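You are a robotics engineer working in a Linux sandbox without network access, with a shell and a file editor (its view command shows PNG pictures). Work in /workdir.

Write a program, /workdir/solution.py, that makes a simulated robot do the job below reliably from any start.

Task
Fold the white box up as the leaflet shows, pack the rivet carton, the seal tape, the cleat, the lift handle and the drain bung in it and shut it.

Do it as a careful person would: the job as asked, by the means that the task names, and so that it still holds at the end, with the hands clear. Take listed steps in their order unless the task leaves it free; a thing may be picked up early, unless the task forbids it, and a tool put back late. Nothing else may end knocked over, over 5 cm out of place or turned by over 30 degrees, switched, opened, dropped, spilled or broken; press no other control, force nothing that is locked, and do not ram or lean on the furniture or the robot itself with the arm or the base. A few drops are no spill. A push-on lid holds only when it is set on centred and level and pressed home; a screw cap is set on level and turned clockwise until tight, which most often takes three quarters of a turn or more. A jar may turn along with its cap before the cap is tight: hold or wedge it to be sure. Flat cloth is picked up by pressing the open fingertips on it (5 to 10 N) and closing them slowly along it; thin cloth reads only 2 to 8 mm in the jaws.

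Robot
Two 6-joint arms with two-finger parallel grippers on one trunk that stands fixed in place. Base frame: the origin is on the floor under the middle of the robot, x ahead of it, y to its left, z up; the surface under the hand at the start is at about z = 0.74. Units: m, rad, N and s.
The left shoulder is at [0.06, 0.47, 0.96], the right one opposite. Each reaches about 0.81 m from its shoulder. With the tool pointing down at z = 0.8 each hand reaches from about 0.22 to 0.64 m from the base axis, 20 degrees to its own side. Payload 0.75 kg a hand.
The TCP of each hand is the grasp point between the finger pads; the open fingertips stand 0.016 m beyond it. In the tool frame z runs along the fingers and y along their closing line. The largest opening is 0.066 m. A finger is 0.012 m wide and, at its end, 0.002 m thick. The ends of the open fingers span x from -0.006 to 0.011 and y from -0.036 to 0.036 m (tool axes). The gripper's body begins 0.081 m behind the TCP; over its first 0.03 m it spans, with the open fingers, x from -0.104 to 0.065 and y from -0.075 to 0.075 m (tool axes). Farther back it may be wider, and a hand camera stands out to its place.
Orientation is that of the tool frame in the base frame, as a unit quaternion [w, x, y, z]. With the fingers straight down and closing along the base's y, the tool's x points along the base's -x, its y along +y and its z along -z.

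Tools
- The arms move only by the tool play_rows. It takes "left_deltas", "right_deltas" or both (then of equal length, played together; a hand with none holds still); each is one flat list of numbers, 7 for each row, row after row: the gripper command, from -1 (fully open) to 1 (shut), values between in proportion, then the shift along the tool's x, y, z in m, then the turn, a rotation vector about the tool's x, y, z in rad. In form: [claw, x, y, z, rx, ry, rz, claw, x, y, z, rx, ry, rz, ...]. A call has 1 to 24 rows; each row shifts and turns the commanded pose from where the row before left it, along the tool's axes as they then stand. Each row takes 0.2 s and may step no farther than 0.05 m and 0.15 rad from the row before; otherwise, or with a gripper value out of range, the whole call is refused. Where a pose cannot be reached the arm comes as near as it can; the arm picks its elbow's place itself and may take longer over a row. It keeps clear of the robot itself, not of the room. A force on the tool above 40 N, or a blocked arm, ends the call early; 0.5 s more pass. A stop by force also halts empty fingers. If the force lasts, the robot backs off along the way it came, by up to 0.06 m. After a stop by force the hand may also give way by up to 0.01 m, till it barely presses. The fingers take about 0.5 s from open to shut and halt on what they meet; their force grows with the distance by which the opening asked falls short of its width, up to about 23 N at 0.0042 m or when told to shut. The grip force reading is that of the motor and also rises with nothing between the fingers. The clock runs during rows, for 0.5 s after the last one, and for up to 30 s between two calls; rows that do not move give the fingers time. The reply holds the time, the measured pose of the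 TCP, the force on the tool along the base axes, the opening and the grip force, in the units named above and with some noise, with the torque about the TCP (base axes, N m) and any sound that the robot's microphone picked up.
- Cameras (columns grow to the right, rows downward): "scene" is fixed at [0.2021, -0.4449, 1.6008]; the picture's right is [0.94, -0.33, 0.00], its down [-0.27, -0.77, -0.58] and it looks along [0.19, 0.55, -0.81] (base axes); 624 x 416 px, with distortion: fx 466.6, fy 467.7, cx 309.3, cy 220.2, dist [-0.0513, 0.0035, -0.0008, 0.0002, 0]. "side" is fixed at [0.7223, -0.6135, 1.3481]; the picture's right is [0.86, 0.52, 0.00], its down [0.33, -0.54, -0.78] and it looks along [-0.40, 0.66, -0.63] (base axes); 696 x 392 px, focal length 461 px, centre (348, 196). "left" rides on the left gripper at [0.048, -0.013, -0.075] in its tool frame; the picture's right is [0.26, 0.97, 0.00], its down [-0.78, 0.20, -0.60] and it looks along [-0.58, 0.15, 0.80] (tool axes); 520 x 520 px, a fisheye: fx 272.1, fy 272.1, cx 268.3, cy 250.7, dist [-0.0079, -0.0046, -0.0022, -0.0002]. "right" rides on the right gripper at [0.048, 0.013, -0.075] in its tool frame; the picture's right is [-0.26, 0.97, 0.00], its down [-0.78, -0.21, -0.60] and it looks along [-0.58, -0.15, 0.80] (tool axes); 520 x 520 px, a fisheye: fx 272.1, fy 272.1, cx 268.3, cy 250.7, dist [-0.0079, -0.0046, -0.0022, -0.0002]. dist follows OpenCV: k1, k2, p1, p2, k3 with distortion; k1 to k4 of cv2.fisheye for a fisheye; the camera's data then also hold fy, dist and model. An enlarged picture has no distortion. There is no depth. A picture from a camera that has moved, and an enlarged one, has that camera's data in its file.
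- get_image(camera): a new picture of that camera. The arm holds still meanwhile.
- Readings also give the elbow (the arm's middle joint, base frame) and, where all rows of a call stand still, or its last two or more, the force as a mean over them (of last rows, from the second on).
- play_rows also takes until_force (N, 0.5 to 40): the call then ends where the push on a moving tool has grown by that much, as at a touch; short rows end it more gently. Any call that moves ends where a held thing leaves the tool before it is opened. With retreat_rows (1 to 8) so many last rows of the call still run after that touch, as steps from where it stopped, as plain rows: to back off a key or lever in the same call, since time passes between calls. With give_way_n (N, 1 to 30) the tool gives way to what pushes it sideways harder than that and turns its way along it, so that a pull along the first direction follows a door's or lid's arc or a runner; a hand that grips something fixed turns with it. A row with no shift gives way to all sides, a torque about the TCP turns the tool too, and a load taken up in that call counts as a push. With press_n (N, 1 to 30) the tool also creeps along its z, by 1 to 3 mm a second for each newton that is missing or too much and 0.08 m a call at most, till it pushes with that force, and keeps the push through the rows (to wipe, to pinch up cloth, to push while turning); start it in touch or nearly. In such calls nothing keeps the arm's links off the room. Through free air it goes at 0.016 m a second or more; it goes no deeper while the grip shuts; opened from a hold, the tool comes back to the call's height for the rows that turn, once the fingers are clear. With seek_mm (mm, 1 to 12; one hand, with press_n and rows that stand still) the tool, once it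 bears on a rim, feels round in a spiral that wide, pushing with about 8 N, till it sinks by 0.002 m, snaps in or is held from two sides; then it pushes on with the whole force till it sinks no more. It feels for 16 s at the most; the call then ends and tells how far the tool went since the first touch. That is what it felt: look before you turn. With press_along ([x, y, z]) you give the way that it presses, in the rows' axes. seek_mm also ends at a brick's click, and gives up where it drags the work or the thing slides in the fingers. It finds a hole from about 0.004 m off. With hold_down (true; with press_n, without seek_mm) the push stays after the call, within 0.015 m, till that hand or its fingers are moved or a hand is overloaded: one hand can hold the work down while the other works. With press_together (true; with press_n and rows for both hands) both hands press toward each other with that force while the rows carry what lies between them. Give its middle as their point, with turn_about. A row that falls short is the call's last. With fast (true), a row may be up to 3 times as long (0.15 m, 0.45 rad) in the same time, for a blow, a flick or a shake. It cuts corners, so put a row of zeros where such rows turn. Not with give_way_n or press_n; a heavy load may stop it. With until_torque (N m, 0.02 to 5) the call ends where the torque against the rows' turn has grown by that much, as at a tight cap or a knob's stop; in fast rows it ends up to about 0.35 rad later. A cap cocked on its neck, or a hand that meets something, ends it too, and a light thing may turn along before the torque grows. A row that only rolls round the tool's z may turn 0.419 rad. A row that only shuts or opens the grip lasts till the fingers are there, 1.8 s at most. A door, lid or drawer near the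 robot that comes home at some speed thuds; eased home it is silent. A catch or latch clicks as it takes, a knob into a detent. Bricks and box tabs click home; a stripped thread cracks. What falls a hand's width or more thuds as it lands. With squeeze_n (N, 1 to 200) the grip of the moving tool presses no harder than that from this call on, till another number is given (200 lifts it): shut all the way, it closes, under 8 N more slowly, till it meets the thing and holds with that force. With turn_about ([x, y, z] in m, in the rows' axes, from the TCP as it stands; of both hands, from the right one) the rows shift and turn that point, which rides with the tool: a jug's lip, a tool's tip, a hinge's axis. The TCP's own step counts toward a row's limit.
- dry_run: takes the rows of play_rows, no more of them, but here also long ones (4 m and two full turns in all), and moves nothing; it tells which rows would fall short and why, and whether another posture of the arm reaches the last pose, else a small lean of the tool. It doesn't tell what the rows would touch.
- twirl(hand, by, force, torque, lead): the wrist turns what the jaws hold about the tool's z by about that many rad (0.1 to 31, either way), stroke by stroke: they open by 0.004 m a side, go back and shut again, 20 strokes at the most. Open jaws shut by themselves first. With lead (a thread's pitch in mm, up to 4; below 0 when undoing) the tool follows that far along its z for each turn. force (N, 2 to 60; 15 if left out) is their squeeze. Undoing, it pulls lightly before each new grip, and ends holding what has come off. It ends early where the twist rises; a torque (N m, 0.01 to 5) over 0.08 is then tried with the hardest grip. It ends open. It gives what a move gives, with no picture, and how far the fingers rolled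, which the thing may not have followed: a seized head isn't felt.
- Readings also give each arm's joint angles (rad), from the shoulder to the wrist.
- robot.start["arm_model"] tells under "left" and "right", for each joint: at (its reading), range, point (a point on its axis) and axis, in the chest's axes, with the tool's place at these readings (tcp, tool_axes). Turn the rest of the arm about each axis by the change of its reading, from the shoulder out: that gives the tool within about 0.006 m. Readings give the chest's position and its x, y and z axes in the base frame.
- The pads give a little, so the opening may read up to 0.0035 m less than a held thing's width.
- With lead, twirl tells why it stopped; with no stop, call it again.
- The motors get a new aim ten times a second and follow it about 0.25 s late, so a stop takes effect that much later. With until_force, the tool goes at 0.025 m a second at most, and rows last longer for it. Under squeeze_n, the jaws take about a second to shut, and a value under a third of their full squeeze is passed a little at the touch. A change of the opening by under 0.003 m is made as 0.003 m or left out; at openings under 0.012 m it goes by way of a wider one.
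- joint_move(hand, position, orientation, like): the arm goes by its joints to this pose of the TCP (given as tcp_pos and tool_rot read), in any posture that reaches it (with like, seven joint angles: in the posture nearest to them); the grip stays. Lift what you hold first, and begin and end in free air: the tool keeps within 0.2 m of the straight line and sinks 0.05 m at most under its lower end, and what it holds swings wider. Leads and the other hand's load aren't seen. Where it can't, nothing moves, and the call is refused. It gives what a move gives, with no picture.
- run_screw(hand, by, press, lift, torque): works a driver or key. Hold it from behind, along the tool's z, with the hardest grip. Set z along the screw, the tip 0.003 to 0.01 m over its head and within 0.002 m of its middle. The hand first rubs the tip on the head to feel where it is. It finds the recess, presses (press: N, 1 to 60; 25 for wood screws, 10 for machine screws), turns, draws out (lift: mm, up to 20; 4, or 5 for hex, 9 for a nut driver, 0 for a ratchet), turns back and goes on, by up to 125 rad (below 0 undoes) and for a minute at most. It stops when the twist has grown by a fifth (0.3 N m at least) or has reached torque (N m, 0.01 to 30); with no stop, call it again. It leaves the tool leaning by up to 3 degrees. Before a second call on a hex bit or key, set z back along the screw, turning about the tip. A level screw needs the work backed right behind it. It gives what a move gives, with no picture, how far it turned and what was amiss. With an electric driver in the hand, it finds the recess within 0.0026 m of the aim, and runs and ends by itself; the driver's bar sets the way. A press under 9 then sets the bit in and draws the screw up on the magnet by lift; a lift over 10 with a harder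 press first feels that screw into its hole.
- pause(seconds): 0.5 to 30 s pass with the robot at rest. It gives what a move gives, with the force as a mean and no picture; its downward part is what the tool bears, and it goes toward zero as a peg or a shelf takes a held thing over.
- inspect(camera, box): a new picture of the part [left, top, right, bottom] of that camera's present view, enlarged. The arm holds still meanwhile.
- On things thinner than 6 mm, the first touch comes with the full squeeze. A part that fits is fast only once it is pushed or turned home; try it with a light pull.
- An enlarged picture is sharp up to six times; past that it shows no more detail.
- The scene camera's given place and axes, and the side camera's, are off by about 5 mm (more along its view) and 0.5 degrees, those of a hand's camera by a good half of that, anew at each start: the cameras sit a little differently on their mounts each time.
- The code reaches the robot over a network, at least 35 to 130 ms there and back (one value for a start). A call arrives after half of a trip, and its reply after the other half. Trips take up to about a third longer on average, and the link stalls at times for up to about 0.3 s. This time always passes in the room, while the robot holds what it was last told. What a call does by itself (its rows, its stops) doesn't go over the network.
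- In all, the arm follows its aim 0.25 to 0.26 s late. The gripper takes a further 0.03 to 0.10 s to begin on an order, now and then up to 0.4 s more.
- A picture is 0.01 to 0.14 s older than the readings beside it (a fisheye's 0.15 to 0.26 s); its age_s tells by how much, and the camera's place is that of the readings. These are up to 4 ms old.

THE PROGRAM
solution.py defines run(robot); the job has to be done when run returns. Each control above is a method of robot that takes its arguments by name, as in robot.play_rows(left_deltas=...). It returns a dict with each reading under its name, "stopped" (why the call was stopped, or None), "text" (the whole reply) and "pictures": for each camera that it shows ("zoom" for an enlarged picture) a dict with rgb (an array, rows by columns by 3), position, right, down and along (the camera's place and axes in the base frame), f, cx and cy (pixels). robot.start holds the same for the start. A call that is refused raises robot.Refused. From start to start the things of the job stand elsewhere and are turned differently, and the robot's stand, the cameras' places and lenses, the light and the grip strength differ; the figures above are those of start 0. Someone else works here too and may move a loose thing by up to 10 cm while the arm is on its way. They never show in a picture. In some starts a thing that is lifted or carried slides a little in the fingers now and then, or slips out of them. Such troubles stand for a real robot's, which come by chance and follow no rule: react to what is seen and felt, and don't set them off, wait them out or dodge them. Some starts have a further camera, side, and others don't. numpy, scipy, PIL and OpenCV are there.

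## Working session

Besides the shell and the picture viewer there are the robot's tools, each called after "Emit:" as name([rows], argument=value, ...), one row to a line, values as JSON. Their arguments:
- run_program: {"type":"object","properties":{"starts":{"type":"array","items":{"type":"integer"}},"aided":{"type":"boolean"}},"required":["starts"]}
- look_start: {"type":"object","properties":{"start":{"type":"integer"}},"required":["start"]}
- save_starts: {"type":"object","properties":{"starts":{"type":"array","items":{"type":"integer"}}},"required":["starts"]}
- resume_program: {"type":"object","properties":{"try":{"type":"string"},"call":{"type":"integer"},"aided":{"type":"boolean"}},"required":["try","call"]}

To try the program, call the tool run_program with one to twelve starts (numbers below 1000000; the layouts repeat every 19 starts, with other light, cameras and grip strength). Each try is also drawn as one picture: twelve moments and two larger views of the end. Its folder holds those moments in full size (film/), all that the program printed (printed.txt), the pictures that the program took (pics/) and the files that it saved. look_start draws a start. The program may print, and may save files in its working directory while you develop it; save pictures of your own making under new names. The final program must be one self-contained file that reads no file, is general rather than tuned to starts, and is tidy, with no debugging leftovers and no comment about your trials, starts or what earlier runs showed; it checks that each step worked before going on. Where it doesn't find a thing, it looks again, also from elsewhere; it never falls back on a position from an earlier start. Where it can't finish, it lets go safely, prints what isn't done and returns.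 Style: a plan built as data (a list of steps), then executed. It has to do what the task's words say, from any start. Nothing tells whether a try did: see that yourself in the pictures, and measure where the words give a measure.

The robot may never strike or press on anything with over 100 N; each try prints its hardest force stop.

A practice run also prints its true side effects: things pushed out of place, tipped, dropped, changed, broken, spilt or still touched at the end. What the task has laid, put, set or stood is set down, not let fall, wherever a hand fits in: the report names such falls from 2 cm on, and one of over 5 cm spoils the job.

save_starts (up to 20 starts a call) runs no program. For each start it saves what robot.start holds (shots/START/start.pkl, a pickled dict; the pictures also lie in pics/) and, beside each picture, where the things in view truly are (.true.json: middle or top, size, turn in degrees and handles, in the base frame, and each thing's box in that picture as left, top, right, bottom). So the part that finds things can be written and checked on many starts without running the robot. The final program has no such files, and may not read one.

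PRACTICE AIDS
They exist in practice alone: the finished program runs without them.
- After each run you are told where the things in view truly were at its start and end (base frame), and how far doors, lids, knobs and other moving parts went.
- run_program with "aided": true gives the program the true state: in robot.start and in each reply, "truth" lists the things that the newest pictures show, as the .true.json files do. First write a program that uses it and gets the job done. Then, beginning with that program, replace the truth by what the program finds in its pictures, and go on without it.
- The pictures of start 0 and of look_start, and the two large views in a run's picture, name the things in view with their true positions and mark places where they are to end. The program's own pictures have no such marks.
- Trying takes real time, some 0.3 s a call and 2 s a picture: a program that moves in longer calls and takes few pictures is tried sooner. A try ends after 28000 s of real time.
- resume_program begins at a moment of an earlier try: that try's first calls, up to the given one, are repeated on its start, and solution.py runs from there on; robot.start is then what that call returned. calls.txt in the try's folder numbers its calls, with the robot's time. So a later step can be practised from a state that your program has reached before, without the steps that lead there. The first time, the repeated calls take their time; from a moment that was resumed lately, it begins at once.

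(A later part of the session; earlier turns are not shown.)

Emit:
resume_program(try="007_start8", call=29, aided=true)

```text
start 8: the program ran to its end; ended at 124 s after 42 calls; force stops 0; side effects: none; picture: runs/018_start8/film.png
truly, at the start (base frame, m): white box middle [0.414, 0.066, 0.741], turned -7.0 degrees; rivet carton middle [0.511, -0.313, 0.75], turned 100.0 degrees; white box inside top [0.415, 0.068, 0.743], turned -7.0 degrees; seal tape middle [0.511, -0.202, 0.749], turned 89.0 degrees; cleat middle [0.635, -0.118, 0.749], turned 175.0 degrees; lift handle middle [0.582, -0.198, 0.75], turned 102.0 degrees; drain bung middle [0.419, -0.19, 0.75], turned 17.0 degrees; lamp rocker middle [0.37, -0.38, 0.759], turned -87.0 degrees; voltmeter middle [0.455, -0.395, 0.754], turned -86.0 degrees; lamp rocker middle [0.37, -0.436, 0.759], turned -94.0 degrees; cube relay middle [0.53, -0.405, 0.758], turned -85.0 degrees; power outlet barrel middle [0.455, -0.47, 0.76], turned -90.0 degrees; lamp rocker middle [0.37, -0.492, 0.759], turned -88.0 degrees; white box left side middle [0.289, 0.081, 0.741], turned to 0.0 degrees (shut 90.0, open 0.0); cube relay middle [0.53, -0.471, 0.758], turned -93.0 degrees; white box left front ear middle [0.277, -0.021, 0.741], turned to -0.0 degrees (shut 90.0, open 0.0)
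truly, at the end (base frame, m): white box middle [0.416, 0.064, 0.742], turned -8.0 degrees; rivet carton middle [0.511, -0.313, 0.75], turned 100.0 degrees; white box inside top [0.416, 0.066, 0.743], turned -8.0 degrees; seal tape middle [0.511, -0.202, 0.749], turned 89.0 degrees; cleat middle [0.635, -0.118, 0.749], turned 175.0 degrees; lift handle middle [0.582, -0.198, 0.75], turned 102.0 degrees; drain bung middle [0.419, -0.19, 0.75], turned 17.0 degrees; white box back wall middle [0.429, 0.165, 0.742], turned to 0.0 degrees (shut 90.0, open 0.0); white box left front ear middle [0.278, -0.02, 0.748], turned to 0.9 degrees (shut 90.0, open 0.0); white box right side middle [0.541, 0.047, 0.742], turned to 0.0 degrees (shut 90.0, open 0.0); white box left side middle [0.291, 0.081, 0.748], turned to 14.7 degrees (shut 90.0, open 0.0); white box front wall middle [0.402, -0.036, 0.742], turned to 0.0 degrees (shut 90.0, open 0.0); white box right back ear middle [0.554, 0.147, 0.742], turned to 0.0 degrees (shut 90.0, open 0.0); white box wall top middle [0.398, -0.064, 0.742], turned to -0.0 degrees (shut 90.0, open 0.0); white box right front ear middle [0.527, -0.054, 0.742], turned to 0.0 degrees (shut 90.0, open 0.0); white box left back ear middle [0.305, 0.181, 0.748], turned to 0.0 degrees (shut 90.0, open 0.0)
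truly, parts that move: white box left side turns from 90 (shut) to 0 (open) degrees: 0 at the start, 0 to 46.6 on the way, 14.7 at the end; white box left front ear turns from 90 (shut) to 0 (open) degrees: -0 at the start, -0.5 to 0.9 on the way, 0.9 at the end; white box inner wall turns from 90 (shut) to 0 (open) degrees: -0 at the start, -0 to 0.1 on the way, 0.1 at the end; white box left lid wing turns from 90 (shut) to 0 (open) degrees: 0 at the start, 0 to 0 on the way, 0 at the end; white box wall top turns from 90 (shut) to 0 (open) degrees: -0 at the start, -0 to -0 on the way, -0 at the end; white box lid flap turns from 90 (shut) to 0 (open) degrees: 0 at the start, 0 to 0 on the way, 0 at the end; white box back wall turns from 90 (shut) to 0 (open) degrees: -0 at the start, -0 to -0 on the way, 0 at the end; white box right side turns from 90 (shut) to 0 (open) degrees: 0 at the start, 0 to 0 on the way, 0 at the end
```

```bash
cd /workdir && bash dev/o.sh 6 250
```

```text
runs/018_start8
[ 47.   61.5  59.   37.4  91.5 -44.4] [ 37.7  46.9  81.9  36.9  41.9 -82. ]
32 down | l [26.4 10.   6.2] e[-3.6  0.   0.2] F[-9.7  7.4 22. ] g58.8 | r [-125.7 -134.3   -0.1] e[ 0.5 -0.  -0.1] F[-1.4 -4.1  7.4] g44.5
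33 closed | r [-123.9 -133.6    0. ] e[-0.2  0.7  0. ] F[-2.5 -5.   2.6] g35.0
34 15 | r [-123.5 -134.1    4.8] e[-0.2  0.2 -1. ] F[-3.  -4.5  1.9] g35.0
[0.05, -0.27, 0.16]
    pic 35 box=[0.416, 0.063, 0.741],-8.0,0 left side=15
36 30 | r [-122.2 -134.2   10. ] e[-0.7  0.1 -1.3] F[-3.3 -5.5  1.8] g35.0
[0.1, -0.23, 0.16]
    pic 37 box=[0.416, 0.063, 0.741],-8.0,0 left side=29
38 48 | r [-118.3 -134.4   15.8] e[-0.8 -0.1 -1.2] F[-5.2 -6.2  2.2] g35.0
[0.04, -0.28, 0.12]
    pic 39 box=[0.416, 0.063, 0.741],-8.0,0 left side=47
[-0.17, 0.01, -0.15]
    pic 41 box=[0.416, 0.063, 0.741],-8.0,0 left front ear=1 left side=19
== snap 43 beside t=68.2
44 90 | r [-108.   -55.8   36.7] e[ 2.  -0.8 -2.3] F[-2.5 -7.2  1. ] g0.0
    pic 45 box=[0.416, 0.063, 0.741],-8.0,0 left front ear=1 left side=20
    pic 47 box=[0.416, 0.063, 0.741],-8.0,0 left front ear=1 left side=20
48 90 | r [-109.2  -55.3   37.5] e[ 0.8 -0.3 -1.5] F[-2.7 -6.4  0.8] g0.0
    pic 49 box=[0.416, 0.063, 0.741],-8.0,0 left front ear=1 left side=20
    pic 51 box=[0.416, 0.063, 0.741],-8.0,0 left front ear=1 left side=20
52 90 | r [-107.1  -55.4   38.2] e[ 2.9 -0.4 -0.8] F[-2.7 -6.8  1.2] g0.0
    pic 54 box=[0.417, 0.063, 0.741],-8.0,0 left front ear=1 left side=20
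    pic 56 box=[0.417, 0.063, 0.741],-8.0,0 left front ear=1 left side=20
57 130 | r [-81.3 -55.5  29.8] e[ 0.1 -0.5 -1. ] F[-2.7 -7.3  0.8] g0.0
    pic 58 box=[0.417, 0.063, 0.741],-8.0,0 left front ear=1 left side=21
    pic 60 box=[0.417, 0.063, 0.741],-8.0,0 left front ear=1 left side=21
61 175 | r [-66.6 -55.9   5.1] e[ 0.7 -0.9 -1.1] F[-3.4 -7.1  1.4] g0.0
    pic 62 box=[0.417, 0.063, 0.741],-8.0,0 left front ear=1 left side=20
    pic 64 box=[0.417, 0.063, 0.741],-8.0,0 left front ear=1 left side=20
65 175 | r [-66.  -54.6   5. ] e[ 1.3  0.4 -1.2] F[-3.3 -7.3  1.9] g0.0
    pic 67 box=[0.417, 0.063, 0.741],-8.0,0 left front ear=1 left side=15
    pic 69 box=[0.417, 0.063, 0.741],-8.0,0 left front ear=1 left side=15
    pic 71 box=[0.416, 0.064, 0.742],-8.0,0 left front ear=1 left side=15
== snap 71 end t=123.9
```

```bash
cd /workdir && cat > dev/e9.py <<'E'
def experiment(j):
    rig=j.rig; R=rz(j.box.yaw)
    def stick(a,v=-55,out=0):
        c,s=np.cos(np.radians(a)),np.sin(np.radians(a)); ln=np.interp(a,[20,90],[20,0]); z=lean(ln,0)
        if a<111:
            r=np.interp(a,[20,60,111],[45,42,47])+out
            p=np.array([-101.5-r*c-1.5*s,v,1.5+r*s])+11*z-4*lean(90+ln,0)
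        else: p=np.array([-101.5-36*c-1.5*s-2,v,1.5+36*s-1.5*c])
        return j.at(*p,z,x=level(90),gap=0)
    a0=19
    for top,hold in ((90,0),(90,0),(90,10),(130,0),(175,0),(175,10)):
        rig.move(speed=.06,right=[stick(a0,out=10)]+[stick(a) for a in np.linspace(a0,top,8)],rest=2); show(top,'right')
        if hold: rig.robot.pause(seconds=hold)
        peek(-100,-60,.15)
        rig.move(speed=.08,right=[stick(a,out=6).but(R@[-.004,0,.002]) for a in np.linspace(top,top*.4,6)]); peek(-100,-60,.15)
        a0=true_angle('left side')
        if a0<25: break
    rig.move(speed=.2,left=rig.goal['left'].but([0,0,.1],push=(0,0,0)),right=rig.goal['right'].but([0,0,.1])); peek()
E
python3 dev/mk.py e9 018 43
```

```text
(no output)
```

Emit:
resume_program(try="018_start8", call=43, aided=true)

```text
start 8: the program ran to its end; ended at 72 s after 6 calls; force stops 0; side effects: none; picture: runs/019_start8/film.png
truly, at the start (base frame, m): white box middle [0.414, 0.066, 0.741], turned -7.0 degrees; rivet carton middle [0.511, -0.313, 0.75], turned 100.0 degrees; white box inside top [0.415, 0.068, 0.743], turned -7.0 degrees; seal tape middle [0.511, -0.202, 0.749], turned 89.0 degrees; cleat middle [0.635, -0.118, 0.749], turned 175.0 degrees; lift handle middle [0.582, -0.198, 0.75], turned 102.0 degrees; drain bung middle [0.419, -0.19, 0.75], turned 17.0 degrees; lamp rocker middle [0.37, -0.38, 0.759], turned -87.0 degrees; voltmeter middle [0.455, -0.395, 0.754], turned -86.0 degrees; lamp rocker middle [0.37, -0.436, 0.759], turned -94.0 degrees; cube relay middle [0.53, -0.405, 0.758], turned -85.0 degrees; power outlet barrel middle [0.455, -0.47, 0.76], turned -90.0 degrees; lamp rocker middle [0.37, -0.492, 0.759], turned -88.0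 degrees; white box left side middle [0.289, 0.081, 0.741], turned to 0.0 degrees (shut 90.0, open 0.0); cube relay middle [0.53, -0.471, 0.758], turned -93.0 degrees; white box left front ear middle [0.277, -0.021, 0.741], turned to -0.0 degrees (shut 90.0, open 0.0)
truly, at the end (base frame, m): white box middle [0.416, 0.065, 0.742], turned -8.0 degrees; rivet carton middle [0.511, -0.313, 0.75], turned 100.0 degrees; white box inside top [0.417, 0.066, 0.743], turned -8.0 degrees; seal tape middle [0.511, -0.202, 0.749], turned 89.0 degrees; cleat middle [0.635, -0.118, 0.749], turned 175.0 degrees; lift handle middle [0.582, -0.198, 0.75], turned 102.0 degrees; drain bung middle [0.419, -0.19, 0.75], turned 17.0 degrees; white box back wall middle [0.43, 0.165, 0.742], turned to -0.0 degrees (shut 90.0, open 0.0); white box left front ear middle [0.279, -0.02, 0.75], turned to 0.9 degrees (shut 90.0, open 0.0); white box left side middle [0.293, 0.082, 0.75], turned to 20.2 degrees (shut 90.0, open 0.0); white box right side middle [0.541, 0.047, 0.742], turned to 0.0 degrees (shut 90.0, open 0.0); white box front wall middle [0.402, -0.036, 0.742], turned to 0.0 degrees (shut 90.0, open 0.0); white box right back ear middle [0.555, 0.147, 0.742], turned to 0.0 degrees (shut 90.0, open 0.0); white box wall top middle [0.398, -0.063, 0.742], turned to -0.0 degrees (shut 90.0, open 0.0); white box right front ear middle [0.527, -0.054, 0.742], turned to 0.0 degrees (shut 90.0, open 0.0); white box left back ear middle [0.307, 0.182, 0.75], turned to 0.0 degrees (shut 90.0, open 0.0)
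truly, parts that move: white box left side turns from 90 (shut) to 0 (open) degrees: 0 at the start, 0 to 46.6 on the way, 20.2 at the end; white box left front ear turns from 90 (shut) to 0 (open) degrees: -0 at the start, -0.5 to 0.9 on the way, 0.9 at the end; white box inner wall turns from 90 (shut) to 0 (open) degrees: -0 at the start, -0 to 0.1 on the way, 0.1 at the end; white box left lid wing turns from 90 (shut) to 0 (open) degrees: 0 at the start, 0 to 0 on the way, 0 at the end; white box wall top turns from 90 (shut) to 0 (open) degrees: -0 at the start, -0 to -0 on the way, -0 at the end; white box lid flap turns from 90 (shut) to 0 (open) degrees: 0 at the start, 0 to 0 on the way, 0 at the end; white box back wall turns from 90 (shut) to 0 (open) degrees: -0 at the start, -0 to -0 on the way, -0 at the end; white box right side turns from 90 (shut) to 0 (open) degrees: 0 at the start, 0 to 0 on the way, 0 at the end
```

```bash
cd /workdir && bash dev/o.sh 6 250
```

```text
runs/019_start8
  !! call 44 ['right hand out of reach, approached as far as the arm can: row 2 (row 2: joint 6 at its end (1 is at the shoulder); short by 0.002 m and 0.105 rad)'] None
44 90 | r [-148.8  -57.4    7.7] e[-41.8  -2.4 -27.8] F[3.6 5.8 1.3] g0.0
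    pic 45 box=[0.418, 0.063, 0.741],-8.0,0 left front ear=1 left side=25
  !! call 46 ['right hand out of reach, approached as far as the arm can: row 2 (row 2: joint 6 at its end (1 is at the shoulder); short by 0.011 m and 0.07 rad)'] None
    pic 47 box=[0.418, 0.063, 0.741],-8.0,0 left front ear=1 left side=20
    pic 49 box=[0.416, 0.065, 0.742],-8.0,0 left front ear=1 left side=20
== snap 49 end t=71.4
```

```bash
cd /workdir
cat > dev/e9.py <<'E'
def experiment(j):
    rig=j.rig; R=rz(j.box.yaw)
    def stick(a,v=-55,out=0):
        c,s=np.cos(np.radians(a)),np.sin(np.radians(a)); ln=np.interp(a,[20,90],[10,0]); z=lean(ln,0)
        if a<111:
            r=np.interp(a,[20,60,111],[45,42,47])+out
            p=np.array([-101.5-r*c-1.5*s,v,1.5+r*s])+11*z-4*lean(90+ln,0)
        else: p=np.array([-101.5-36*c-1.5*s-2,v,1.5+36*s-1.5*c])
        return j.at(*p,z,x=level(-90),gap=0)
    a0=19
    g=rig.goal['right'].but([0,0,.07])
    rig.move(right=[g,g.but(r=R@aim(-UP,x=level(180))),g.but(r=R@aim(-UP,x=level(-90))),stick(a0,out=10).but([0,0,.04])])
    for top,hold in ((90,0),(90,0),(90,10),(130,0),(175,0),(175,10)):
        rig.move(speed=.06,right=[stick(a0,out=10)]+[stick(a) for a in np.linspace(a0,top,8)],rest=2); show(top,'right')
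        if hold: rig.robot.pause(seconds=hold)
        peek(-100,-60,.15)
        rig.move(speed=.08,right=[stick(a,out=6).but(R@[-.004,0,.002]) for a in np.linspace(top,top*.4,6)]); peek(-100,-60,.15)
        a0=true_angle('left side')
        if a0<25: break
    rig.move(speed=.2,left=rig.goal['left'].but([0,0,.1],push=(0,0,0)),right=rig.goal['right'].but([0,0,.1])); peek()
E
python3 dev/mk.py e9 018 43
```

```text
(no output)
```

Emit:
resume_program(try="018_start8", call=43, aided=true)

```text
start 8: the program ran to its end; ended at 80 s after 8 calls; force stops 0; side effects: none; picture: runs/020_start8/film.png
truly, at the start (base frame, m): white box middle [0.414, 0.066, 0.741], turned -7.0 degrees; rivet carton middle [0.511, -0.313, 0.75], turned 100.0 degrees; white box inside top [0.415, 0.068, 0.743], turned -7.0 degrees; seal tape middle [0.511, -0.202, 0.749], turned 89.0 degrees; cleat middle [0.635, -0.118, 0.749], turned 175.0 degrees; lift handle middle [0.582, -0.198, 0.75], turned 102.0 degrees; drain bung middle [0.419, -0.19, 0.75], turned 17.0 degrees; lamp rocker middle [0.37, -0.38, 0.759], turned -87.0 degrees; voltmeter middle [0.455, -0.395, 0.754], turned -86.0 degrees; lamp rocker middle [0.37, -0.436, 0.759], turned -94.0 degrees; cube relay middle [0.53, -0.405, 0.758], turned -85.0 degrees; power outlet barrel middle [0.455, -0.47, 0.76], turned -90.0 degrees; lamp rocker middle [0.37, -0.492, 0.759], turned -88.0 degrees; white box left side middle [0.289, 0.081, 0.741], turned to 0.0 degrees (shut 90.0, open 0.0); cube relay middle [0.53, -0.471, 0.758], turned -93.0 degrees; white box left front ear middle [0.277, -0.021, 0.741], turned to -0.0 degrees (shut 90.0, open 0.0)
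truly, at the end (base frame, m): white box middle [0.415, 0.064, 0.742], turned -8.0 degrees; rivet carton middle [0.511, -0.313, 0.75], turned 100.0 degrees; white box inside top [0.416, 0.066, 0.743], turned -8.0 degrees; seal tape middle [0.511, -0.202, 0.749], turned 89.0 degrees; cleat middle [0.635, -0.118, 0.749], turned 175.0 degrees; lift handle middle [0.582, -0.198, 0.75], turned 102.0 degrees; drain bung middle [0.419, -0.19, 0.75], turned 17.0 degrees; white box back wall middle [0.429, 0.165, 0.742], turned to 0.0 degrees (shut 90.0, open 0.0); white box left front ear middle [0.278, -0.02, 0.75], turned to 0.9 degrees (shut 90.0, open 0.0); white box right side middle [0.54, 0.047, 0.742], turned to 0.0 degrees (shut 90.0, open 0.0); white box left side middle [0.292, 0.082, 0.75], turned to 19.0 degrees (shut 90.0, open 0.0); white box front wall middle [0.401, -0.036, 0.742], turned to 0.0 degrees (shut 90.0, open 0.0); white box right back ear middle [0.554, 0.147, 0.742], turned to 0.0 degrees (shut 90.0, open 0.0); white box wall top middle [0.398, -0.064, 0.742], turned to -0.0 degrees (shut 90.0, open 0.0); white box right front ear middle [0.526, -0.055, 0.742], turned to 0.0 degrees (shut 90.0, open 0.0); white box left back ear middle [0.306, 0.181, 0.749], turned to 0.0 degrees (shut 90.0, open 0.0)
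truly, parts that move: white box left side turns from 90 (shut) to 0 (open) degrees: 0 at the start, 0 to 19 on the way, 19 at the end; white box left front ear turns from 90 (shut) to 0 (open) degrees: -0 at the start, -0 to 0.9 on the way, 0.9 at the end; white box back wall turns from 90 (shut) to 0 (open) degrees: 0 at the start, 0 to 0 on the way, 0 at the end; white box right side turns from 90 (shut) to 0 (open) degrees: 0 at the start, 0 to 0 on the way, 0 at the end; white box front wall turns from 90 (shut) to 0 (open) degrees: 0 at the start, 0 to 0 on the way, 0 at the end; white box right back ear turns from 90 (shut) to 0 (open) degrees: 0 at the start, 0 to 0 on the way, 0 at the end; white box wall top turns from 90 (shut) to 0 (open) degrees: -0 at the start, -0 to -0 on the way, -0 at the end; white box right front ear turns from 90 (shut) to 0 (open) degrees: 0 at the start, 0 to 0 on the way, 0 at the end
```

```bash
cd /workdir && bash dev/o.sh 6 250
```

```text
runs/020_start8
  !! call 46 ["right hand out of reach, approached as far as the arm can: row 4 (row 4: the arm would meet the robot's body; short by 0.01 m and 0.0 rad)"] None
46 90 | r [-155.9  -54.4   17.9] e[-48.9   0.6 -17.6] F[1.1 0.4 2.4] g0.0
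    pic 47 box=[0.416, 0.063, 0.741],-8.0,0 left front ear=1 left side=19
  !! call 48 ["right hand out of reach, approached as far as the arm can: row 3 (row 3: the arm would meet the robot's body; short by 0.006 m and 0.017 rad)"] None
    pic 49 box=[0.416, 0.063, 0.741],-8.0,0 left front ear=1 left side=19
    pic 51 box=[0.415, 0.064, 0.742],-8.0,0 left front ear=1 left side=19
== snap 51 end t=79.5
```

```bash
cd /workdir && cat > dev/body.py <<'E'


# ---------------------------------------------------------------- room for the arms
DECK_FRONT, DECK_BOTTOM, DECK_TOP = 0.18, 0.77, 0.833


def along_edges(corners, pairs, step):
    return np.vstack([np.linspace(corners[i], corners[k], 2 + int(np.linalg.norm(corners[i] - corners[k]) / step))
                      for i, k in pairs])


def frustum(a, b):
    """Points on the edges between two level rectangles, each x, x, y, y, z in mm."""
    corners = np.array([(r[i], r[k], r[4]) for r in (a, b) for i, k in ((0, 2), (1, 2), (1, 3), (0, 3))]) / 1000
    pairs = [(k + n, (k + 1) % 4 + n) for k in range(4) for n in (0, 4)] + [(k, k + 4) for k in range(4)]
    return np.unique(along_edges(corners, pairs, 0.022), axis=0)


FINGER = np.vstack([frustum((-3, 9, 0, 2.5, 16), (-24, 22, 2, 26, -45)),
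                    frustum((-26, 26, 0, 27, -55), (-26, 26, 0, 27, -76))])
HOUSING = np.vstack([frustum((-22, 22, -75, 75, -81), (-22, 22, -75, 75, -101)),
                     frustum((-104, -45, -22, 22, -96), (-122, -45, -22, 22, -150)),
                     frustum((42, 66, -23, -3, -72), (42, 66, -23, -3, -93))])


def body(hand, q, gap):
    """Balls (x, y, z, radius) that outline an arm and its hand, the fingers first."""
    t, joints, _ = chain(hand, q)
    finger = FINGER + [0, gap / 2, 0]
    points = np.vstack([finger, finger * [1, -1, 1], HOUSING * [1, SIDE[hand], 1]]) @ t[:3, :3].T + t[:3, 3]
    links = along_edges([joints[0], joints[2], joints[3], t[:3, 3] - 0.125 * t[:3, 2]], [(0, 1), (1, 2), (2, 3)], 0.035)
    return np.vstack([np.c_[points, np.zeros(len(points))], np.c_[links, np.full(len(links), 0.036)]])


def apart(a, b):
    return (cdist(a[:, :3], b[:, :3]) - a[:, 3:] - b[:, 3]).min()


def off_deck(balls):
    d = np.column_stack([balls[:, 0] - DECK_FRONT, np.maximum(DECK_BOTTOM - balls[:, 2], balls[:, 2] - DECK_TOP)])
    return (np.linalg.norm(np.maximum(d, 0), axis=1) + np.minimum(d.max(1), 0) - balls[:, 3]).min()


def joint_room(q):
    """How far (scaled to m) the joints are from their ends, from a stretched elbow and from a straight wrist."""
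    return 0.06 * min((q - LIMITS[:, 0]).min() - 0.08, (LIMITS[:, 1] - q).min() - 0.08, q[2] - 0.55, q[4] - 0.2)


def box_balls(box, step=0.03):
    ts = box.frames()[0]
    rims = [along_edges(np.c_[poly, np.zeros(len(poly))], [(k - 1, k) for k in range(len(poly))], step) @ t[:3, :3].T
            + t[:3, 3] for poly, t in zip(OUTLINES, ts)]
    return np.c_[np.vstack(rims), np.zeros(sum(map(len, rims)))]


class Ground:
    """How high things stand on the table, cell by cell."""
    CENTRE, HALF, CELL = np.array([0.45, 0.05]), 0.7, 0.005

    def __init__(self):
        self.grid = table_grid(self.CENTRE, self.HALF, self.CELL, TABLE)
        self.height = np.zeros(self.grid.shape[:2], np.float32)
        self.free = np.ones_like(self.height)

    def mark(self, taken):
        """Small things count as low; what is wide rises towards its middle, like a leaflet's stand."""
        inside = ndimage.distance_transform_edt(taken) * self.CELL
        self.height = np.where(taken, np.clip(1.2 * inside, 0.024, 0.27), 0).astype(np.float32)
        self.free = (ndimage.distance_transform_edt(~taken) * self.CELL - inside).astype(np.float32)

    def cells(self, p):
        return (p[:, :2] - self.CENTRE + self.HALF) / self.CELL

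    def room(self, balls):
        cells = self.cells(balls)
        beside, above = sample(self.free, cells, 1.0), balls[:, 2] - TABLE - np.maximum(sample(self.height, cells), 0.024)
        return (np.maximum(beside, 0.7 * above) - balls[:, 3]).min()


def rooms(ground, arms):
    """The spare room (m) of each kind for arms given as joints and opening."""
    balls = {h: body(h, *arms[h]) for h in arms}
    out = {"the other arm": apart(*balls.values()) - 0.016} if len(arms) > 1 else {}
    for h, b in balls.items():
        out.update({h + " joints": joint_room(arms[h][0]), h + " deck": off_deck(b) - 0.012,
                    h + " table": b[2 * len(FINGER):, 2].min() - TABLE + 0.0, h + " things": ground.room(b) - 0.003})
    return out
E
sed -i 's/^from scipy import ndimage/from scipy.spatial.distance import cdist\nfrom scipy import ndimage/' dev/base.py
echo "base vision body rig job" > dev/parts.txt
python3 - <<'E'
import json,glob,numpy as np
for s in range(38):
    T={}
    for f in glob.glob(f'/workdir/shots/{s}/pics/*.true.json'):
        d=json.load(open(f)); d=d if isinstance(d,list) else d.get('things',d)
        for t in d:
            if 'leaf' in t['name']: T[str(t.get('centre'))]=(t.get('yaw'),t.get('size'),t.get('tilt'))
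    if T: print(s,T)
E
cat dev/t_top.py
```

```text
28 {'[0.635, 0.401, 0.873]': (-97.0, [0.42, 0.193, 0.265], 0)}
exec(open('dev/base.py').read()+open('dev/vision.py').read())
import pickle,json,time,sys
sys.path.insert(0,'dev')
from mont import mont
ims=[]
ids=[0,3,4,8,9,11,14,15]
for i in ids:
    s=pickle.load(open(f'shots/{i}/start.pkl','rb'))
    c=Camera(s['pictures']['scene'])
    Y,X=np.meshgrid(np.arange(0.7,-0.5,-0.0025),np.arange(0.9,0.05,-0.0025))
    im=sample(c.rgb[:,:,::-1].copy(),c.project(np.stack([X,Y,X*0+.74],-1)))
    def pp(x,y): return (int((0.7-y)/.0025),int((0.9-x)/.0025))
    for x in np.arange(.1,.9,.1):
        for y in np.arange(-.4,.7,.1): cv2.circle(im,pp(x,y),3 if abs(y)<.01 and abs(x-.4)<.01 else 1,(255,0,0),-1)
    for z in (0.833,0.79):
      for p in c.on_plane(c.project([[0.19,y,z] for y in np.arange(-.6,.61,.02)]),.74): cv2.circle(im,pp(*p[:2]),1,(0,0,255),-1)
    ims.append(im)
mont(ims,4,340,names=[str(i) for i in ids])
```

```bash
cd /workdir && python3 - <<'E'
s=open('dev/rig.py').read()
a=s.index("class Rig:"); b=s.index("    def look(self")
s=s[:a]+'''class Trouble(Exception):
    """A step did not work."""


class Rig:
    """The robot with its calibration: takes true fingertip goals, gives true poses and pictures."""

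    def __init__(self, robot):
        self.robot, self.reply = robot, robot.start
        self.cal, self.ground = Calibration(robot.start), Ground()
        self.lenses = {name: Camera(pic) for name, pic in robot.start["pictures"].items()}
        self.aims, self.goal, self.slide = {}, {}, {}
        self.trim = {h: np.zeros(3) for h in HANDS}
        for h in HANDS:
            q = self.joints(h)
            self.aims[h], self.goal[h], self.slide[h] = fk(h, q - sag(h, q)), self.here(h), np.zeros(6)
            if np.linalg.norm(rotv(DOWN @ self.aims[h][:3, :3])) < 0.03:
                self.aims[h][:3, :3] = DOWN

    def joints(self, hand):
        return ik(hand, read_pose(self.reply, hand))

    def tip(self, hand):
        return self.cal.tool(hand, self.joints(hand)) @ TIP

    def gap(self, hand):
        return self.reply[hand + "_grip_width"]

    def here(self, hand):
        t = self.tip(hand)
        return Goal(t[:3, 3], t[:3, :3], self.goal[hand].gap if hand in self.goal else self.gap(hand))

    def miss(self, hand):
        return self.goal[hand].p - self.tip(hand)[:3, 3]

    def joints_for(self, hand, goal):
        return self.cal.joints(hand, pose(goal.p, goal.r) @ inv(TIP))

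    def rooms(self, **goals):
        return rooms(self.ground, {h: (self.joints_for(h, g), OPEN if g.gap is None else g.gap) for h, g in goals.items()})

    def room(self, **paths):
        """The least spare room while the hands go through these goals together."""
        paths = {h: p if isinstance(p, list) else [p] for h, p in paths.items()}
        return min(min(self.rooms(**{h: p[min(k, len(p) - 1)] for h, p in paths.items()}).values())
                   for k in range(max(map(len, paths.values()))))

    def row(self, hand, goal, last_q):
        """One row towards a goal, allowing for the joints' sag, friction and give."""
        q = self.joints_for(hand, goal.but(self.trim[hand]))
        self.slide[hand] = np.clip(self.slide[hand] + (q - last_q) / 0.003, -1, 1)
        load = COMPLIANCE * (goal.push @ jacobian(hand, q)[:3])
        step = inv(self.aims[hand]) @ fk(hand, q - sag(hand, q) + FRICTION * self.slide[hand] + load)
        shift, turn = step[:3, 3], rotv(step[:3, :3])
        shift, turn = shift / max(1, np.linalg.norm(shift) / 0.049), turn / max(1, np.linalg.norm(turn) / 0.149)
        self.aims[hand] = self.aims[hand] @ pose(shift, rotm(turn))
        return [float(np.clip(1 - 2 * goal.gap / OPEN, -1, 1)), *shift.tolist(), *turn.tolist()], q

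    def move(self, speed=0.1, rest=0, trims=None, squeeze=200, **paths):
        """Lead the hands through their goals together; a hand whose list is shorter waits at its last."""
        paths = {h: p if isinstance(p, list) else [p] for h, p in paths.items()}
        rows, q = {h: [] for h in paths}, {h: self.joints_for(h, self.goal[h].but(self.trim[h])) for h in paths}
        self.trim.update(trims or {})
        for k in range(max(map(len, paths.values()))):
            legs = {}
            for h, path in paths.items():
                g = path[min(k, len(path) - 1)]
                legs[h] = self.goal[h], g.but(gap=self.goal[h].gap if g.gap is None else g.gap)
            n = int(np.ceil(max(max(np.linalg.norm(b.p - a.p) / (0.2 * speed), np.linalg.norm(b.push - a.push) / 6,
                                    np.linalg.norm(rotv(a.r.T @ b.r)) / 0.13, 1) for a, b in legs.values())))
            for h, (a, b) in legs.items():
                for j in range(1, n + 1):
                    row, q[h] = self.row(h, a.towards(b, j / n), q[h])
                    rows[h].append(row)
                self.goal[h] = b
        for h in rows:
            rows[h] += [rows[h][-1][:1] + [0.0] * 6] * rest
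        for k in range(0, len(rows[h]), 24):
            self.reply = self.robot.play_rows(squeeze_n=squeeze, **{h + "_deltas": sum(rows[h][k:k + 24], []) for h in rows})
            if self.reply["stopped"] or "out of reach" in self.reply["text"]:
                for h in rows:
                    self.aims[h], self.goal[h] = read_pose(self.reply, h), self.here(h)
                    self.aims[h] = fk(h, self.joints(h) - sag(h, self.joints(h)))
                raise Trouble(self.reply["stopped"] or "a hand could not reach")

    def way(self, hand, a, b):
        """Goals from a to b along which the joints turn evenly."""
        qa, qb = self.joints_for(hand, a), self.joints_for(hand, b)
        n = 1 + int(max(np.linalg.norm(b.p - a.p) / 0.033, np.linalg.norm((qb - qa)[3:]) / 0.12))
        tips = [self.cal.tool(hand, qa + (qb - qa) * k / n) @ TIP for k in range(1, n)]
        return [Goal(t[:3, 3], t[:3, :3], b.gap) for t in tips] + [b]

    def travel(self, hand, goal, clear, below=0.0, squeeze=200):
        """Go up, over what is in the way (the balls clear, by below more) and down to a goal in free air."""
        start, other = self.goal[hand].but(push=(0, 0, 0)), OTHER[hand]
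        best = (-1, None)
        for height in TABLE + below + np.array([0.05, 0.09, 0.13, 0.18, 0.24]):
            a, b = (g.but(UP * max(height - g.p[2], 0)) for g in (start, goal))
            way = self.way(hand, a, b)
            room = min(self.room(**{hand: way[::2], other: self.goal[other]}), min(
                min(apart(body(hand, self.joints_for(hand, g), OPEN), clear) - 0.025, g.p[2] - TABLE - 0.03) - below
                for g in way[::2]))
            if room > best[0] + 0.002:
                best = room, [a] + way + [goal]
            if room > 0.004:
                break
        self.move(speed=0.2, squeeze=squeeze, **{hand: best[1]})

    def settle(self, hand, within=0.001, axes=(1, 1, 1), tries=4):
        """Trim the aim till the free fingertips are at their goal."""
        for _ in range(tries):
            miss = self.miss(hand) * axes
            if np.linalg.norm(miss) < within:
                return
            self.move(trims={hand: np.clip(self.trim[hand] + 0.7 * miss, -0.02, 0.02)}, **{hand: self.goal[hand]})

    def learn_trim(self, hand):
        self.trim[hand] = self.trim[hand] + 0.4 * self.miss(hand)

'''+s[b:]
s=s.replace("""        self.move(speed=0.2, squeeze=squeeze, **{hand: best[1]})
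""","""        self.move(speed=0.2, squeeze=squeeze, **{hand: best[1]})
        self.learn_trim(hand)
""").replace("""                    self.aims[h], self.goal[h] = read_pose(self.reply, h), self.here(h)
                    self.aims[h] = fk(h, self.joints(h) - sag(h, self.joints(h)))
""","""                    self.aims[h], self.goal[h] = fk(h, self.joints(h) - sag(h, self.joints(h))), self.here(h)
""")
open('dev/rig.py','w').write(s)
s=open('dev/base.py').read()
s=s.replace('SIDE = {"left": 1.0, "right": -1.0}\n','SIDE = {"left": 1.0, "right": -1.0}\nOTHER = {"left": "right", "right": "left"}\n')
open('dev/base.py','w').write(s)
E
cat > dev/moves.py <<'E'


# ---------------------------------------------------------------- the hands' moves, in the box's own axes
def lean(degrees, heading):
    """The fingers' direction: down, and leaning so far towards that heading (degrees)."""
    a, b = np.radians([degrees, heading])
    return np.array([np.sin(a) * np.cos(b), np.sin(a) * np.sin(b), -np.cos(a)])


def level(heading):
    return lean(90, heading)


def polar(radius, degrees):
    return radius * np.array([np.cos(np.radians(degrees)), np.sin(np.radians(degrees))])


def at(box, place, z, camera, gap, push=(0, 0, 0), finger=None):
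    """A goal in the box's axes (mm); with finger, the place is that of the fingertip lying towards that heading."""
    turn, r = rz(box.yaw), aim(z, x=level(camera) if np.isscalar(camera) else camera)
    p = np.array(place, float)
    if finger is not None:
        p -= np.sign(r[:, 1] @ level(finger)) * gap / 2 * r[:, 1]
    return Goal([*box.t[:2, 3], TABLE] + turn @ p / 1000, turn @ r, gap / 1000, turn @ push)


def resting(goal, force):
    """The goal raised so that the fingertips' lowest corner is at its height, pressing down."""
    drop = 0.0055 * abs(goal.r[2, 0]) + (goal.gap / 2 + 0.002) * abs(goal.r[2, 1])
    return goal.but(UP * drop, push=-UP * force)


def pin(box, u, v, tilt, heading, force=10, gap=50):
    """Both fingertips press the board to the table."""
    return resting(at(box, (u, v, 3), lean(tilt, heading), heading + 180, gap), force)


def ear_pinch(box, s, angle, shut):
    """The jaws across the end of a front ear, one finger in the slit beside it, with the side raised by angle."""
    out, up = polar(22.2 if shut else 24.7, angle) + polar(1.5, angle - 90)
    return at(box, (s * (101.5 + out), -134.5, 1.5 + up), lean(angle, 90 - 90 * s), -90, 30 if shut else 44)


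def side_push(box, s, angle, clear=0):
    """The outer finger of the open hand behind a side that stands at angle."""
    if angle < 85:
        out, up = polar(np.interp(angle, [20, 50, 85], [44, 42, 48]) + clear, angle) + [1.5, -12]
    else:
        out, up = polar(36, angle) + polar(1.5 + clear, angle - 90)
    return at(box, (s * (101.5 + out), 10, max(1.5 + up, 4)), -UP, -90, 60, finger=90 - 90 * s)
E
echo "base vision body rig moves job" > dev/parts.txt
python3 - <<'E'
s=open('/workdir/dev/job.py').read()
a=s.index("def lean("); b=s.index("PARK =")
s=s[:a]+s[b:]
s=s.replace("                own.append(rig.look(h))\n","                own.append(rig.look(h))\n                rig.learn_trim(h)\n")
open('/workdir/dev/job.py','w').write(s)
E
cat > dev/off.py <<'E'
exec(''.join(open(f'/workdir/dev/{n}.py').read() for n in open('/workdir/dev/parts.txt').read().split()))
import pickle,itertools,time,types
np.set_printoptions(precision=2,suppress=True,linewidth=200)
rig=Rig(types.SimpleNamespace(start=pickle.load(open('/workdir/shots/0/start.pkl','rb'))))
def world(foot=.50,y0=.10,items=-.02):
    x,y=rig.ground.grid[...,0],rig.ground.grid[...,1]
    rig.ground.mark(((x>foot+.06*(y-y0))&(y>y0)&(y<y0+.45)&(x<.95))|((y<items)&(x>.24)&((y*200).round()%4<2)))
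def why(**paths):
    paths = {h: p if isinstance(p, list) else [p] for h, p in paths.items()}; out={}
    for k in range(max(map(len, paths.values()))):
        for n,v in rig.rooms(**{h: p[min(k, len(p) - 1)] for h, p in paths.items()}).items():
            if v<out.get(n,(1,))[0]: out[n]=(v,k)
    return ', '.join(f'{n} {v*1000:.0f}@{k}' for n,(v,k) in sorted(out.items(),key=lambda a:a[1])[:3])
def box_room(b):
    B=box_balls(b); return min(rig.ground.room(B),off_deck(B))
def scan(f,xs=(.32,.35,.38,.41),ys=(.18,.22,.26),yaws=(-15,0,15,30),top=4):
    res=[]
    for x,y,a in itertools.product(xs,ys,yaws):
        b=Box(x,y,np.radians(a)); P=f(b); res.append((min(rig.room(**P),box_room(b)),x,y,a,P,b))
    for r,x,y,a,P,b in sorted(res,key=lambda r:-r[0])[:top]: print(f'  {r*1000:.0f}',x,y,a,f'box {box_room(b)*1000:.0f};',why(**P))
world()
E
cat > /tmp/t.py <<'E'
exec(open('/workdir/dev/off.py').read())
t=time.time()
for s in (1,-1):
    def st(b):
        if s<0: b['far']=80
    for u,tilt,hd in ((-40,40,90),(0,40,90),(40,40,90),(-40,40,60)):
        print('pinch',s,u,tilt,hd); scan(lambda b:(st(b),dict(left=[ear_pinch(b,s,a,a>0) for a in (0,25,50)],right=pin(b,u,-168,tilt,hd)))[1],top=2)
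    for u,v,tilt,hd in ((-40*s,-70,40,80),(-40*s,-100,40,80)):
        print('push',s,u,v); scan(lambda b:(st(b),dict(left=[side_push(b,s,a,10*(a==19)) for a in (19,90,175)],right=pin(b,u,v,tilt,hd)))[1],top=2)
print(time.time()-t)
E
python3 /tmp/t.py
```

```text
pinch 1 -40 40 90
  -25 0.32 0.22 15 box 12; the other arm -25@2, left things -9@0, left joints -6@1
  -25 0.35 0.18 15 box -16; the other arm -25@2, left things -9@0, left joints -0@0
pinch 1 0 40 90
  -17 0.35 0.18 15 box -16; the other arm -17@2, left things -9@0, left joints -0@0
  -17 0.32 0.18 0 box 29; the other arm -17@2, right things 2@0, left joints 6@0
pinch 1 40 40 90
  -19 0.32 0.26 30 box 1; right joints -19@0, left things -19@0, the other arm -6@2
  -20 0.32 0.22 30 box -7; left things -20@0, right joints -19@0, the other arm -14@1
pinch 1 -40 40 60
  -34 0.32 0.18 15 box 11; the other arm -34@2, left things -7@0, left joints -4@1
  -34 0.32 0.22 30 box -7; the other arm -34@2, left things -20@0, left joints -5@1
push 1 -40 -70
  11 0.32 0.18 15 box 11; right things 15@0, right joints 15@0, left things 17@0
  9 0.32 0.22 15 box 12; right joints 9@0, left things 17@0, left joints 27@2
push 1 -40 -100
  12 0.32 0.22 15 box 12; right joints 13@0, left things 17@0, right things 25@0
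  6 0.32 0.26 15 box 15; right joints 6@0, left things 22@0, left joints 24@2
pinch -1 -40 40 90
  -25 0.35 0.26 30 box -18; the other arm -25@1, right joints -19@0, left joints -8@0
  -25 0.35 0.26 15 box 15; the other arm -25@1, left deck -6@0, left joints 4@0
pinch -1 0 40 90
  -17 0.38 0.18 0 box -2; the other arm -17@2, left deck -8@0, left joints 1@2
  -17 0.35 0.18 15 box 17; the other arm -17@2, left deck -6@0, left joints -1@0
pinch -1 40 40 90
  -19 0.32 0.22 30 box 12; right joints -19@0, the other arm -15@2, left joints -7@0
  -19 0.32 0.26 30 box 12; right joints -19@0, the other arm -10@2, left joints -9@0
pinch -1 -40 40 60
  -35 0.35 0.26 15 box 15; the other arm -35@1, left deck -6@0, right joints 4@0
  -35 0.32 0.18 15 box 17; the other arm -35@1, left deck -14@0, left joints -4@0
push -1 40 -70
  -2 0.38 0.18 0 box -2; left deck -1@0, right joints 4@0, the other arm 18@2
  -6 0.38 0.22 0 box -2; right joints -6@0, left deck -1@0, the other arm 18@2
push -1 40 -100
  -2 0.38 0.18 0 box -2; left deck -1@0, right things 9@0, right joints 9@0
  -2 0.38 0.22 0 box -2; left deck -1@0, right joints 2@0, left joints 20@0
2.24967098236084
```

```bash
cd /workdir && sed -i 's/return at(box, (s \* (101.5 + out), 10, max(1.5 + up, 4)), -UP, -90, 60, finger=90 - 90 \* s)/return at(box, (s * (101.5 + out), -52, max(1.5 + up, 5)), lean(25, 90), -90, 60, finger=90 - 90 * s)/' dev/moves.py && cat > /tmp/t.py <<'E'
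exec(open('/workdir/dev/off.py').read())
for s in (1,-1):
    def st(b):
        if s<0: b['far']=80
    for u,v,tilt,hd in ((0,40,25,-90),(0,60,30,-90),(-40*s,40,25,-90)):
        print(s,u,v,tilt,hd); scan(lambda b:(st(b),dict(right=[ear_pinch(b,s,a,a>0) for a in (0,25,50)]+[side_push(b,s,a,10*(a==19)) for a in (19,90,175)],left=pin(b,u,v,tilt,hd)))[1],top=3,
          xs=np.arange(.26,.43,.02),ys=np.arange(.14,.25,.02),yaws=range(-30,31,10))
E
python3 /tmp/t.py | sed -E 's/0000+[0-9]*//g; s/9999+[0-9]*/9/g'
```

```text
1 0 40 25 -90
  -8 0.3 0.16 -20 box -5; the other arm -8@5, right things 2@0, right joints 5@2
  -8 0.3 0.16 -10 box -2; the other arm -8@5, right joints -0@0, right things 15@0
  -8 0.28 0.14 0 box -5; the other arm -8@5, right joints -1@0, left joints 9@0
1 0 60 30 -90
  2 0.26 0.18 -10 box 21; right joints 2@0, right deck 7@2, the other arm 11@5
  2 0.28 0.18 -20 box 13; right joints 2@2, right deck 7@2, the other arm 11@5
  1 0.3 0.18 -20 box 5; right joints 1@2, the other arm 11@5, right things 13@0
1 -40 40 25 -90
  2 0.28 0.18 -20 box 13; right joints 2@2, left deck 4@0, right deck 7@2
  1 0.3 0.18 -20 box 5; right joints 1@2, the other arm 8@2, right things 13@0
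  -2 0.3 0.16 -10 box -2; right joints -0@0, left deck 8@0, the other arm 8@2
-1 0 40 25 -90
  -18 0.36 0.14 0 box -5; right deck -18@3, right joints -9@2, the other arm -8@5
  -19 0.32 0.14 30 box -5; right joints -19@2, right things -8@1, the other arm -8@5
  -19 0.32 0.16 30 box -3; right joints -19@2, right things -8@0, the other arm -8@5
-1 0 60 30 -90
  -18 0.36 0.14 0 box -5; right deck -18@3, right joints -9@2, the other arm 11@5
  -19 0.32 0.14 30 box -5; right joints -19@2, right things -8@1, left deck -3@0
  -19 0.32 0.16 30 box -3; right joints -19@2, right things -8@0, left deck -3@0
-1 40 40 25 -90
  -18 0.36 0.14 0 box -5; right deck -18@3, right joints -9@2, the other arm 8@2
  -19 0.32 0.14 30 box -5; right joints -19@2, right things -8@1, left joints -3@0
  -19 0.32 0.16 30 box -3; right joints -19@2, right things -8@0, left joints -2@0
```

```bash
cd /workdir && sed -i 's/return at(box, (s \* (101.5 + out), -52, max(1.5 + up, 5)), lean(25, 90), -90, 60, finger=90 - 90 \* s)/return at(box, (s * (101.5 + out), -10, max(1.5 + up, 5)), -UP, -90, 60, finger=90 - 90 * s)/' dev/moves.py && sed -i 's/,x,y,a,f.box/,round(x,3),round(y,3),a,f'"'"'box/' dev/off.py && cat > /tmp/t.py <<'E'
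exec(open('/workdir/dev/off.py').read())
for s in (1,-1):
    def st(b):
        if s<0: b['far']=80
    for u,v,tilt,hd in ((0,-100,40,80),(-40*s,-100,40,80),(-40,-100,40,80)):
        print(s,u,v,tilt,hd); scan(lambda b:(st(b),dict(left=[ear_pinch(b,s,a,a>0) for a in (0,25,50)]+[side_push(b,s,a,10*(a==19)) for a in (19,90,175)],right=[PARK['right']]*3+[pin(b,u,v,tilt,hd)]))[1],top=3,
          xs=np.arange(.28,.43,.01),ys=np.arange(.18,.29,.02),yaws=range(-10,21,5))
E
python3 /tmp/t.py
```

```text
1 0 -100 40 80
  7 0.33 0.26 -10 box 16; right joints 7@3, left things 10@3, left joints 12@1
  7 0.32 0.26 -10 box 26; right joints 7@3, left joints 9@1, right deck 9@3
  7 0.33 0.26 -5 box 28; right joints 7@3, left joints 8@1, left things 9@3
1 -40 -100 40 80
  6 0.33 0.24 0 box 24; left joints 6@1, right joints 6@3, left things 8@0
  5 0.33 0.26 0 box 25; left joints 5@1, right deck 9@3, left things 9@3
  5 0.33 0.28 0 box 26; left joints 5@1, right joints 5@3, right deck 9@3
1 -40 -100 40 80
  6 0.33 0.24 0 box 24; left joints 6@1, right joints 6@3, left things 8@0
  5 0.33 0.26 0 box 25; left joints 5@1, right deck 9@3, left things 9@3
  5 0.33 0.28 0 box 26; left joints 5@1, right joints 5@3, right deck 9@3
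-1 0 -100 40 80
  1 0.39 0.2 5 box 1; left joints 2@2, left deck 3@3, right joints 8@3
  -1 0.38 0.2 10 box 4; left deck -1@3, left joints 3@2, right joints 6@3
  -1 0.38 0.18 10 box -0; left deck -1@3, left joints -0@2, right things 9@3
-1 40 -100 40 80
  1 0.39 0.2 5 box 1; right joints 1@3, left joints 2@2, left deck 3@3
  -1 0.38 0.18 10 box -0; left deck -1@3, left joints -0@2, right joints 2@3
  -1 0.39 0.18 5 box 1; left joints -1@2, left deck 3@3, right joints 5@3
-1 -40 -100 40 80
  1 0.39 0.2 5 box 1; left joints 2@2, left deck 3@3, the other arm 6@4
  -1 0.38 0.2 10 box 4; left deck -1@3, left joints 3@2, the other arm 6@4
  -1 0.38 0.18 10 box -0; left deck -1@3, left joints -0@2, right things 4@3
```

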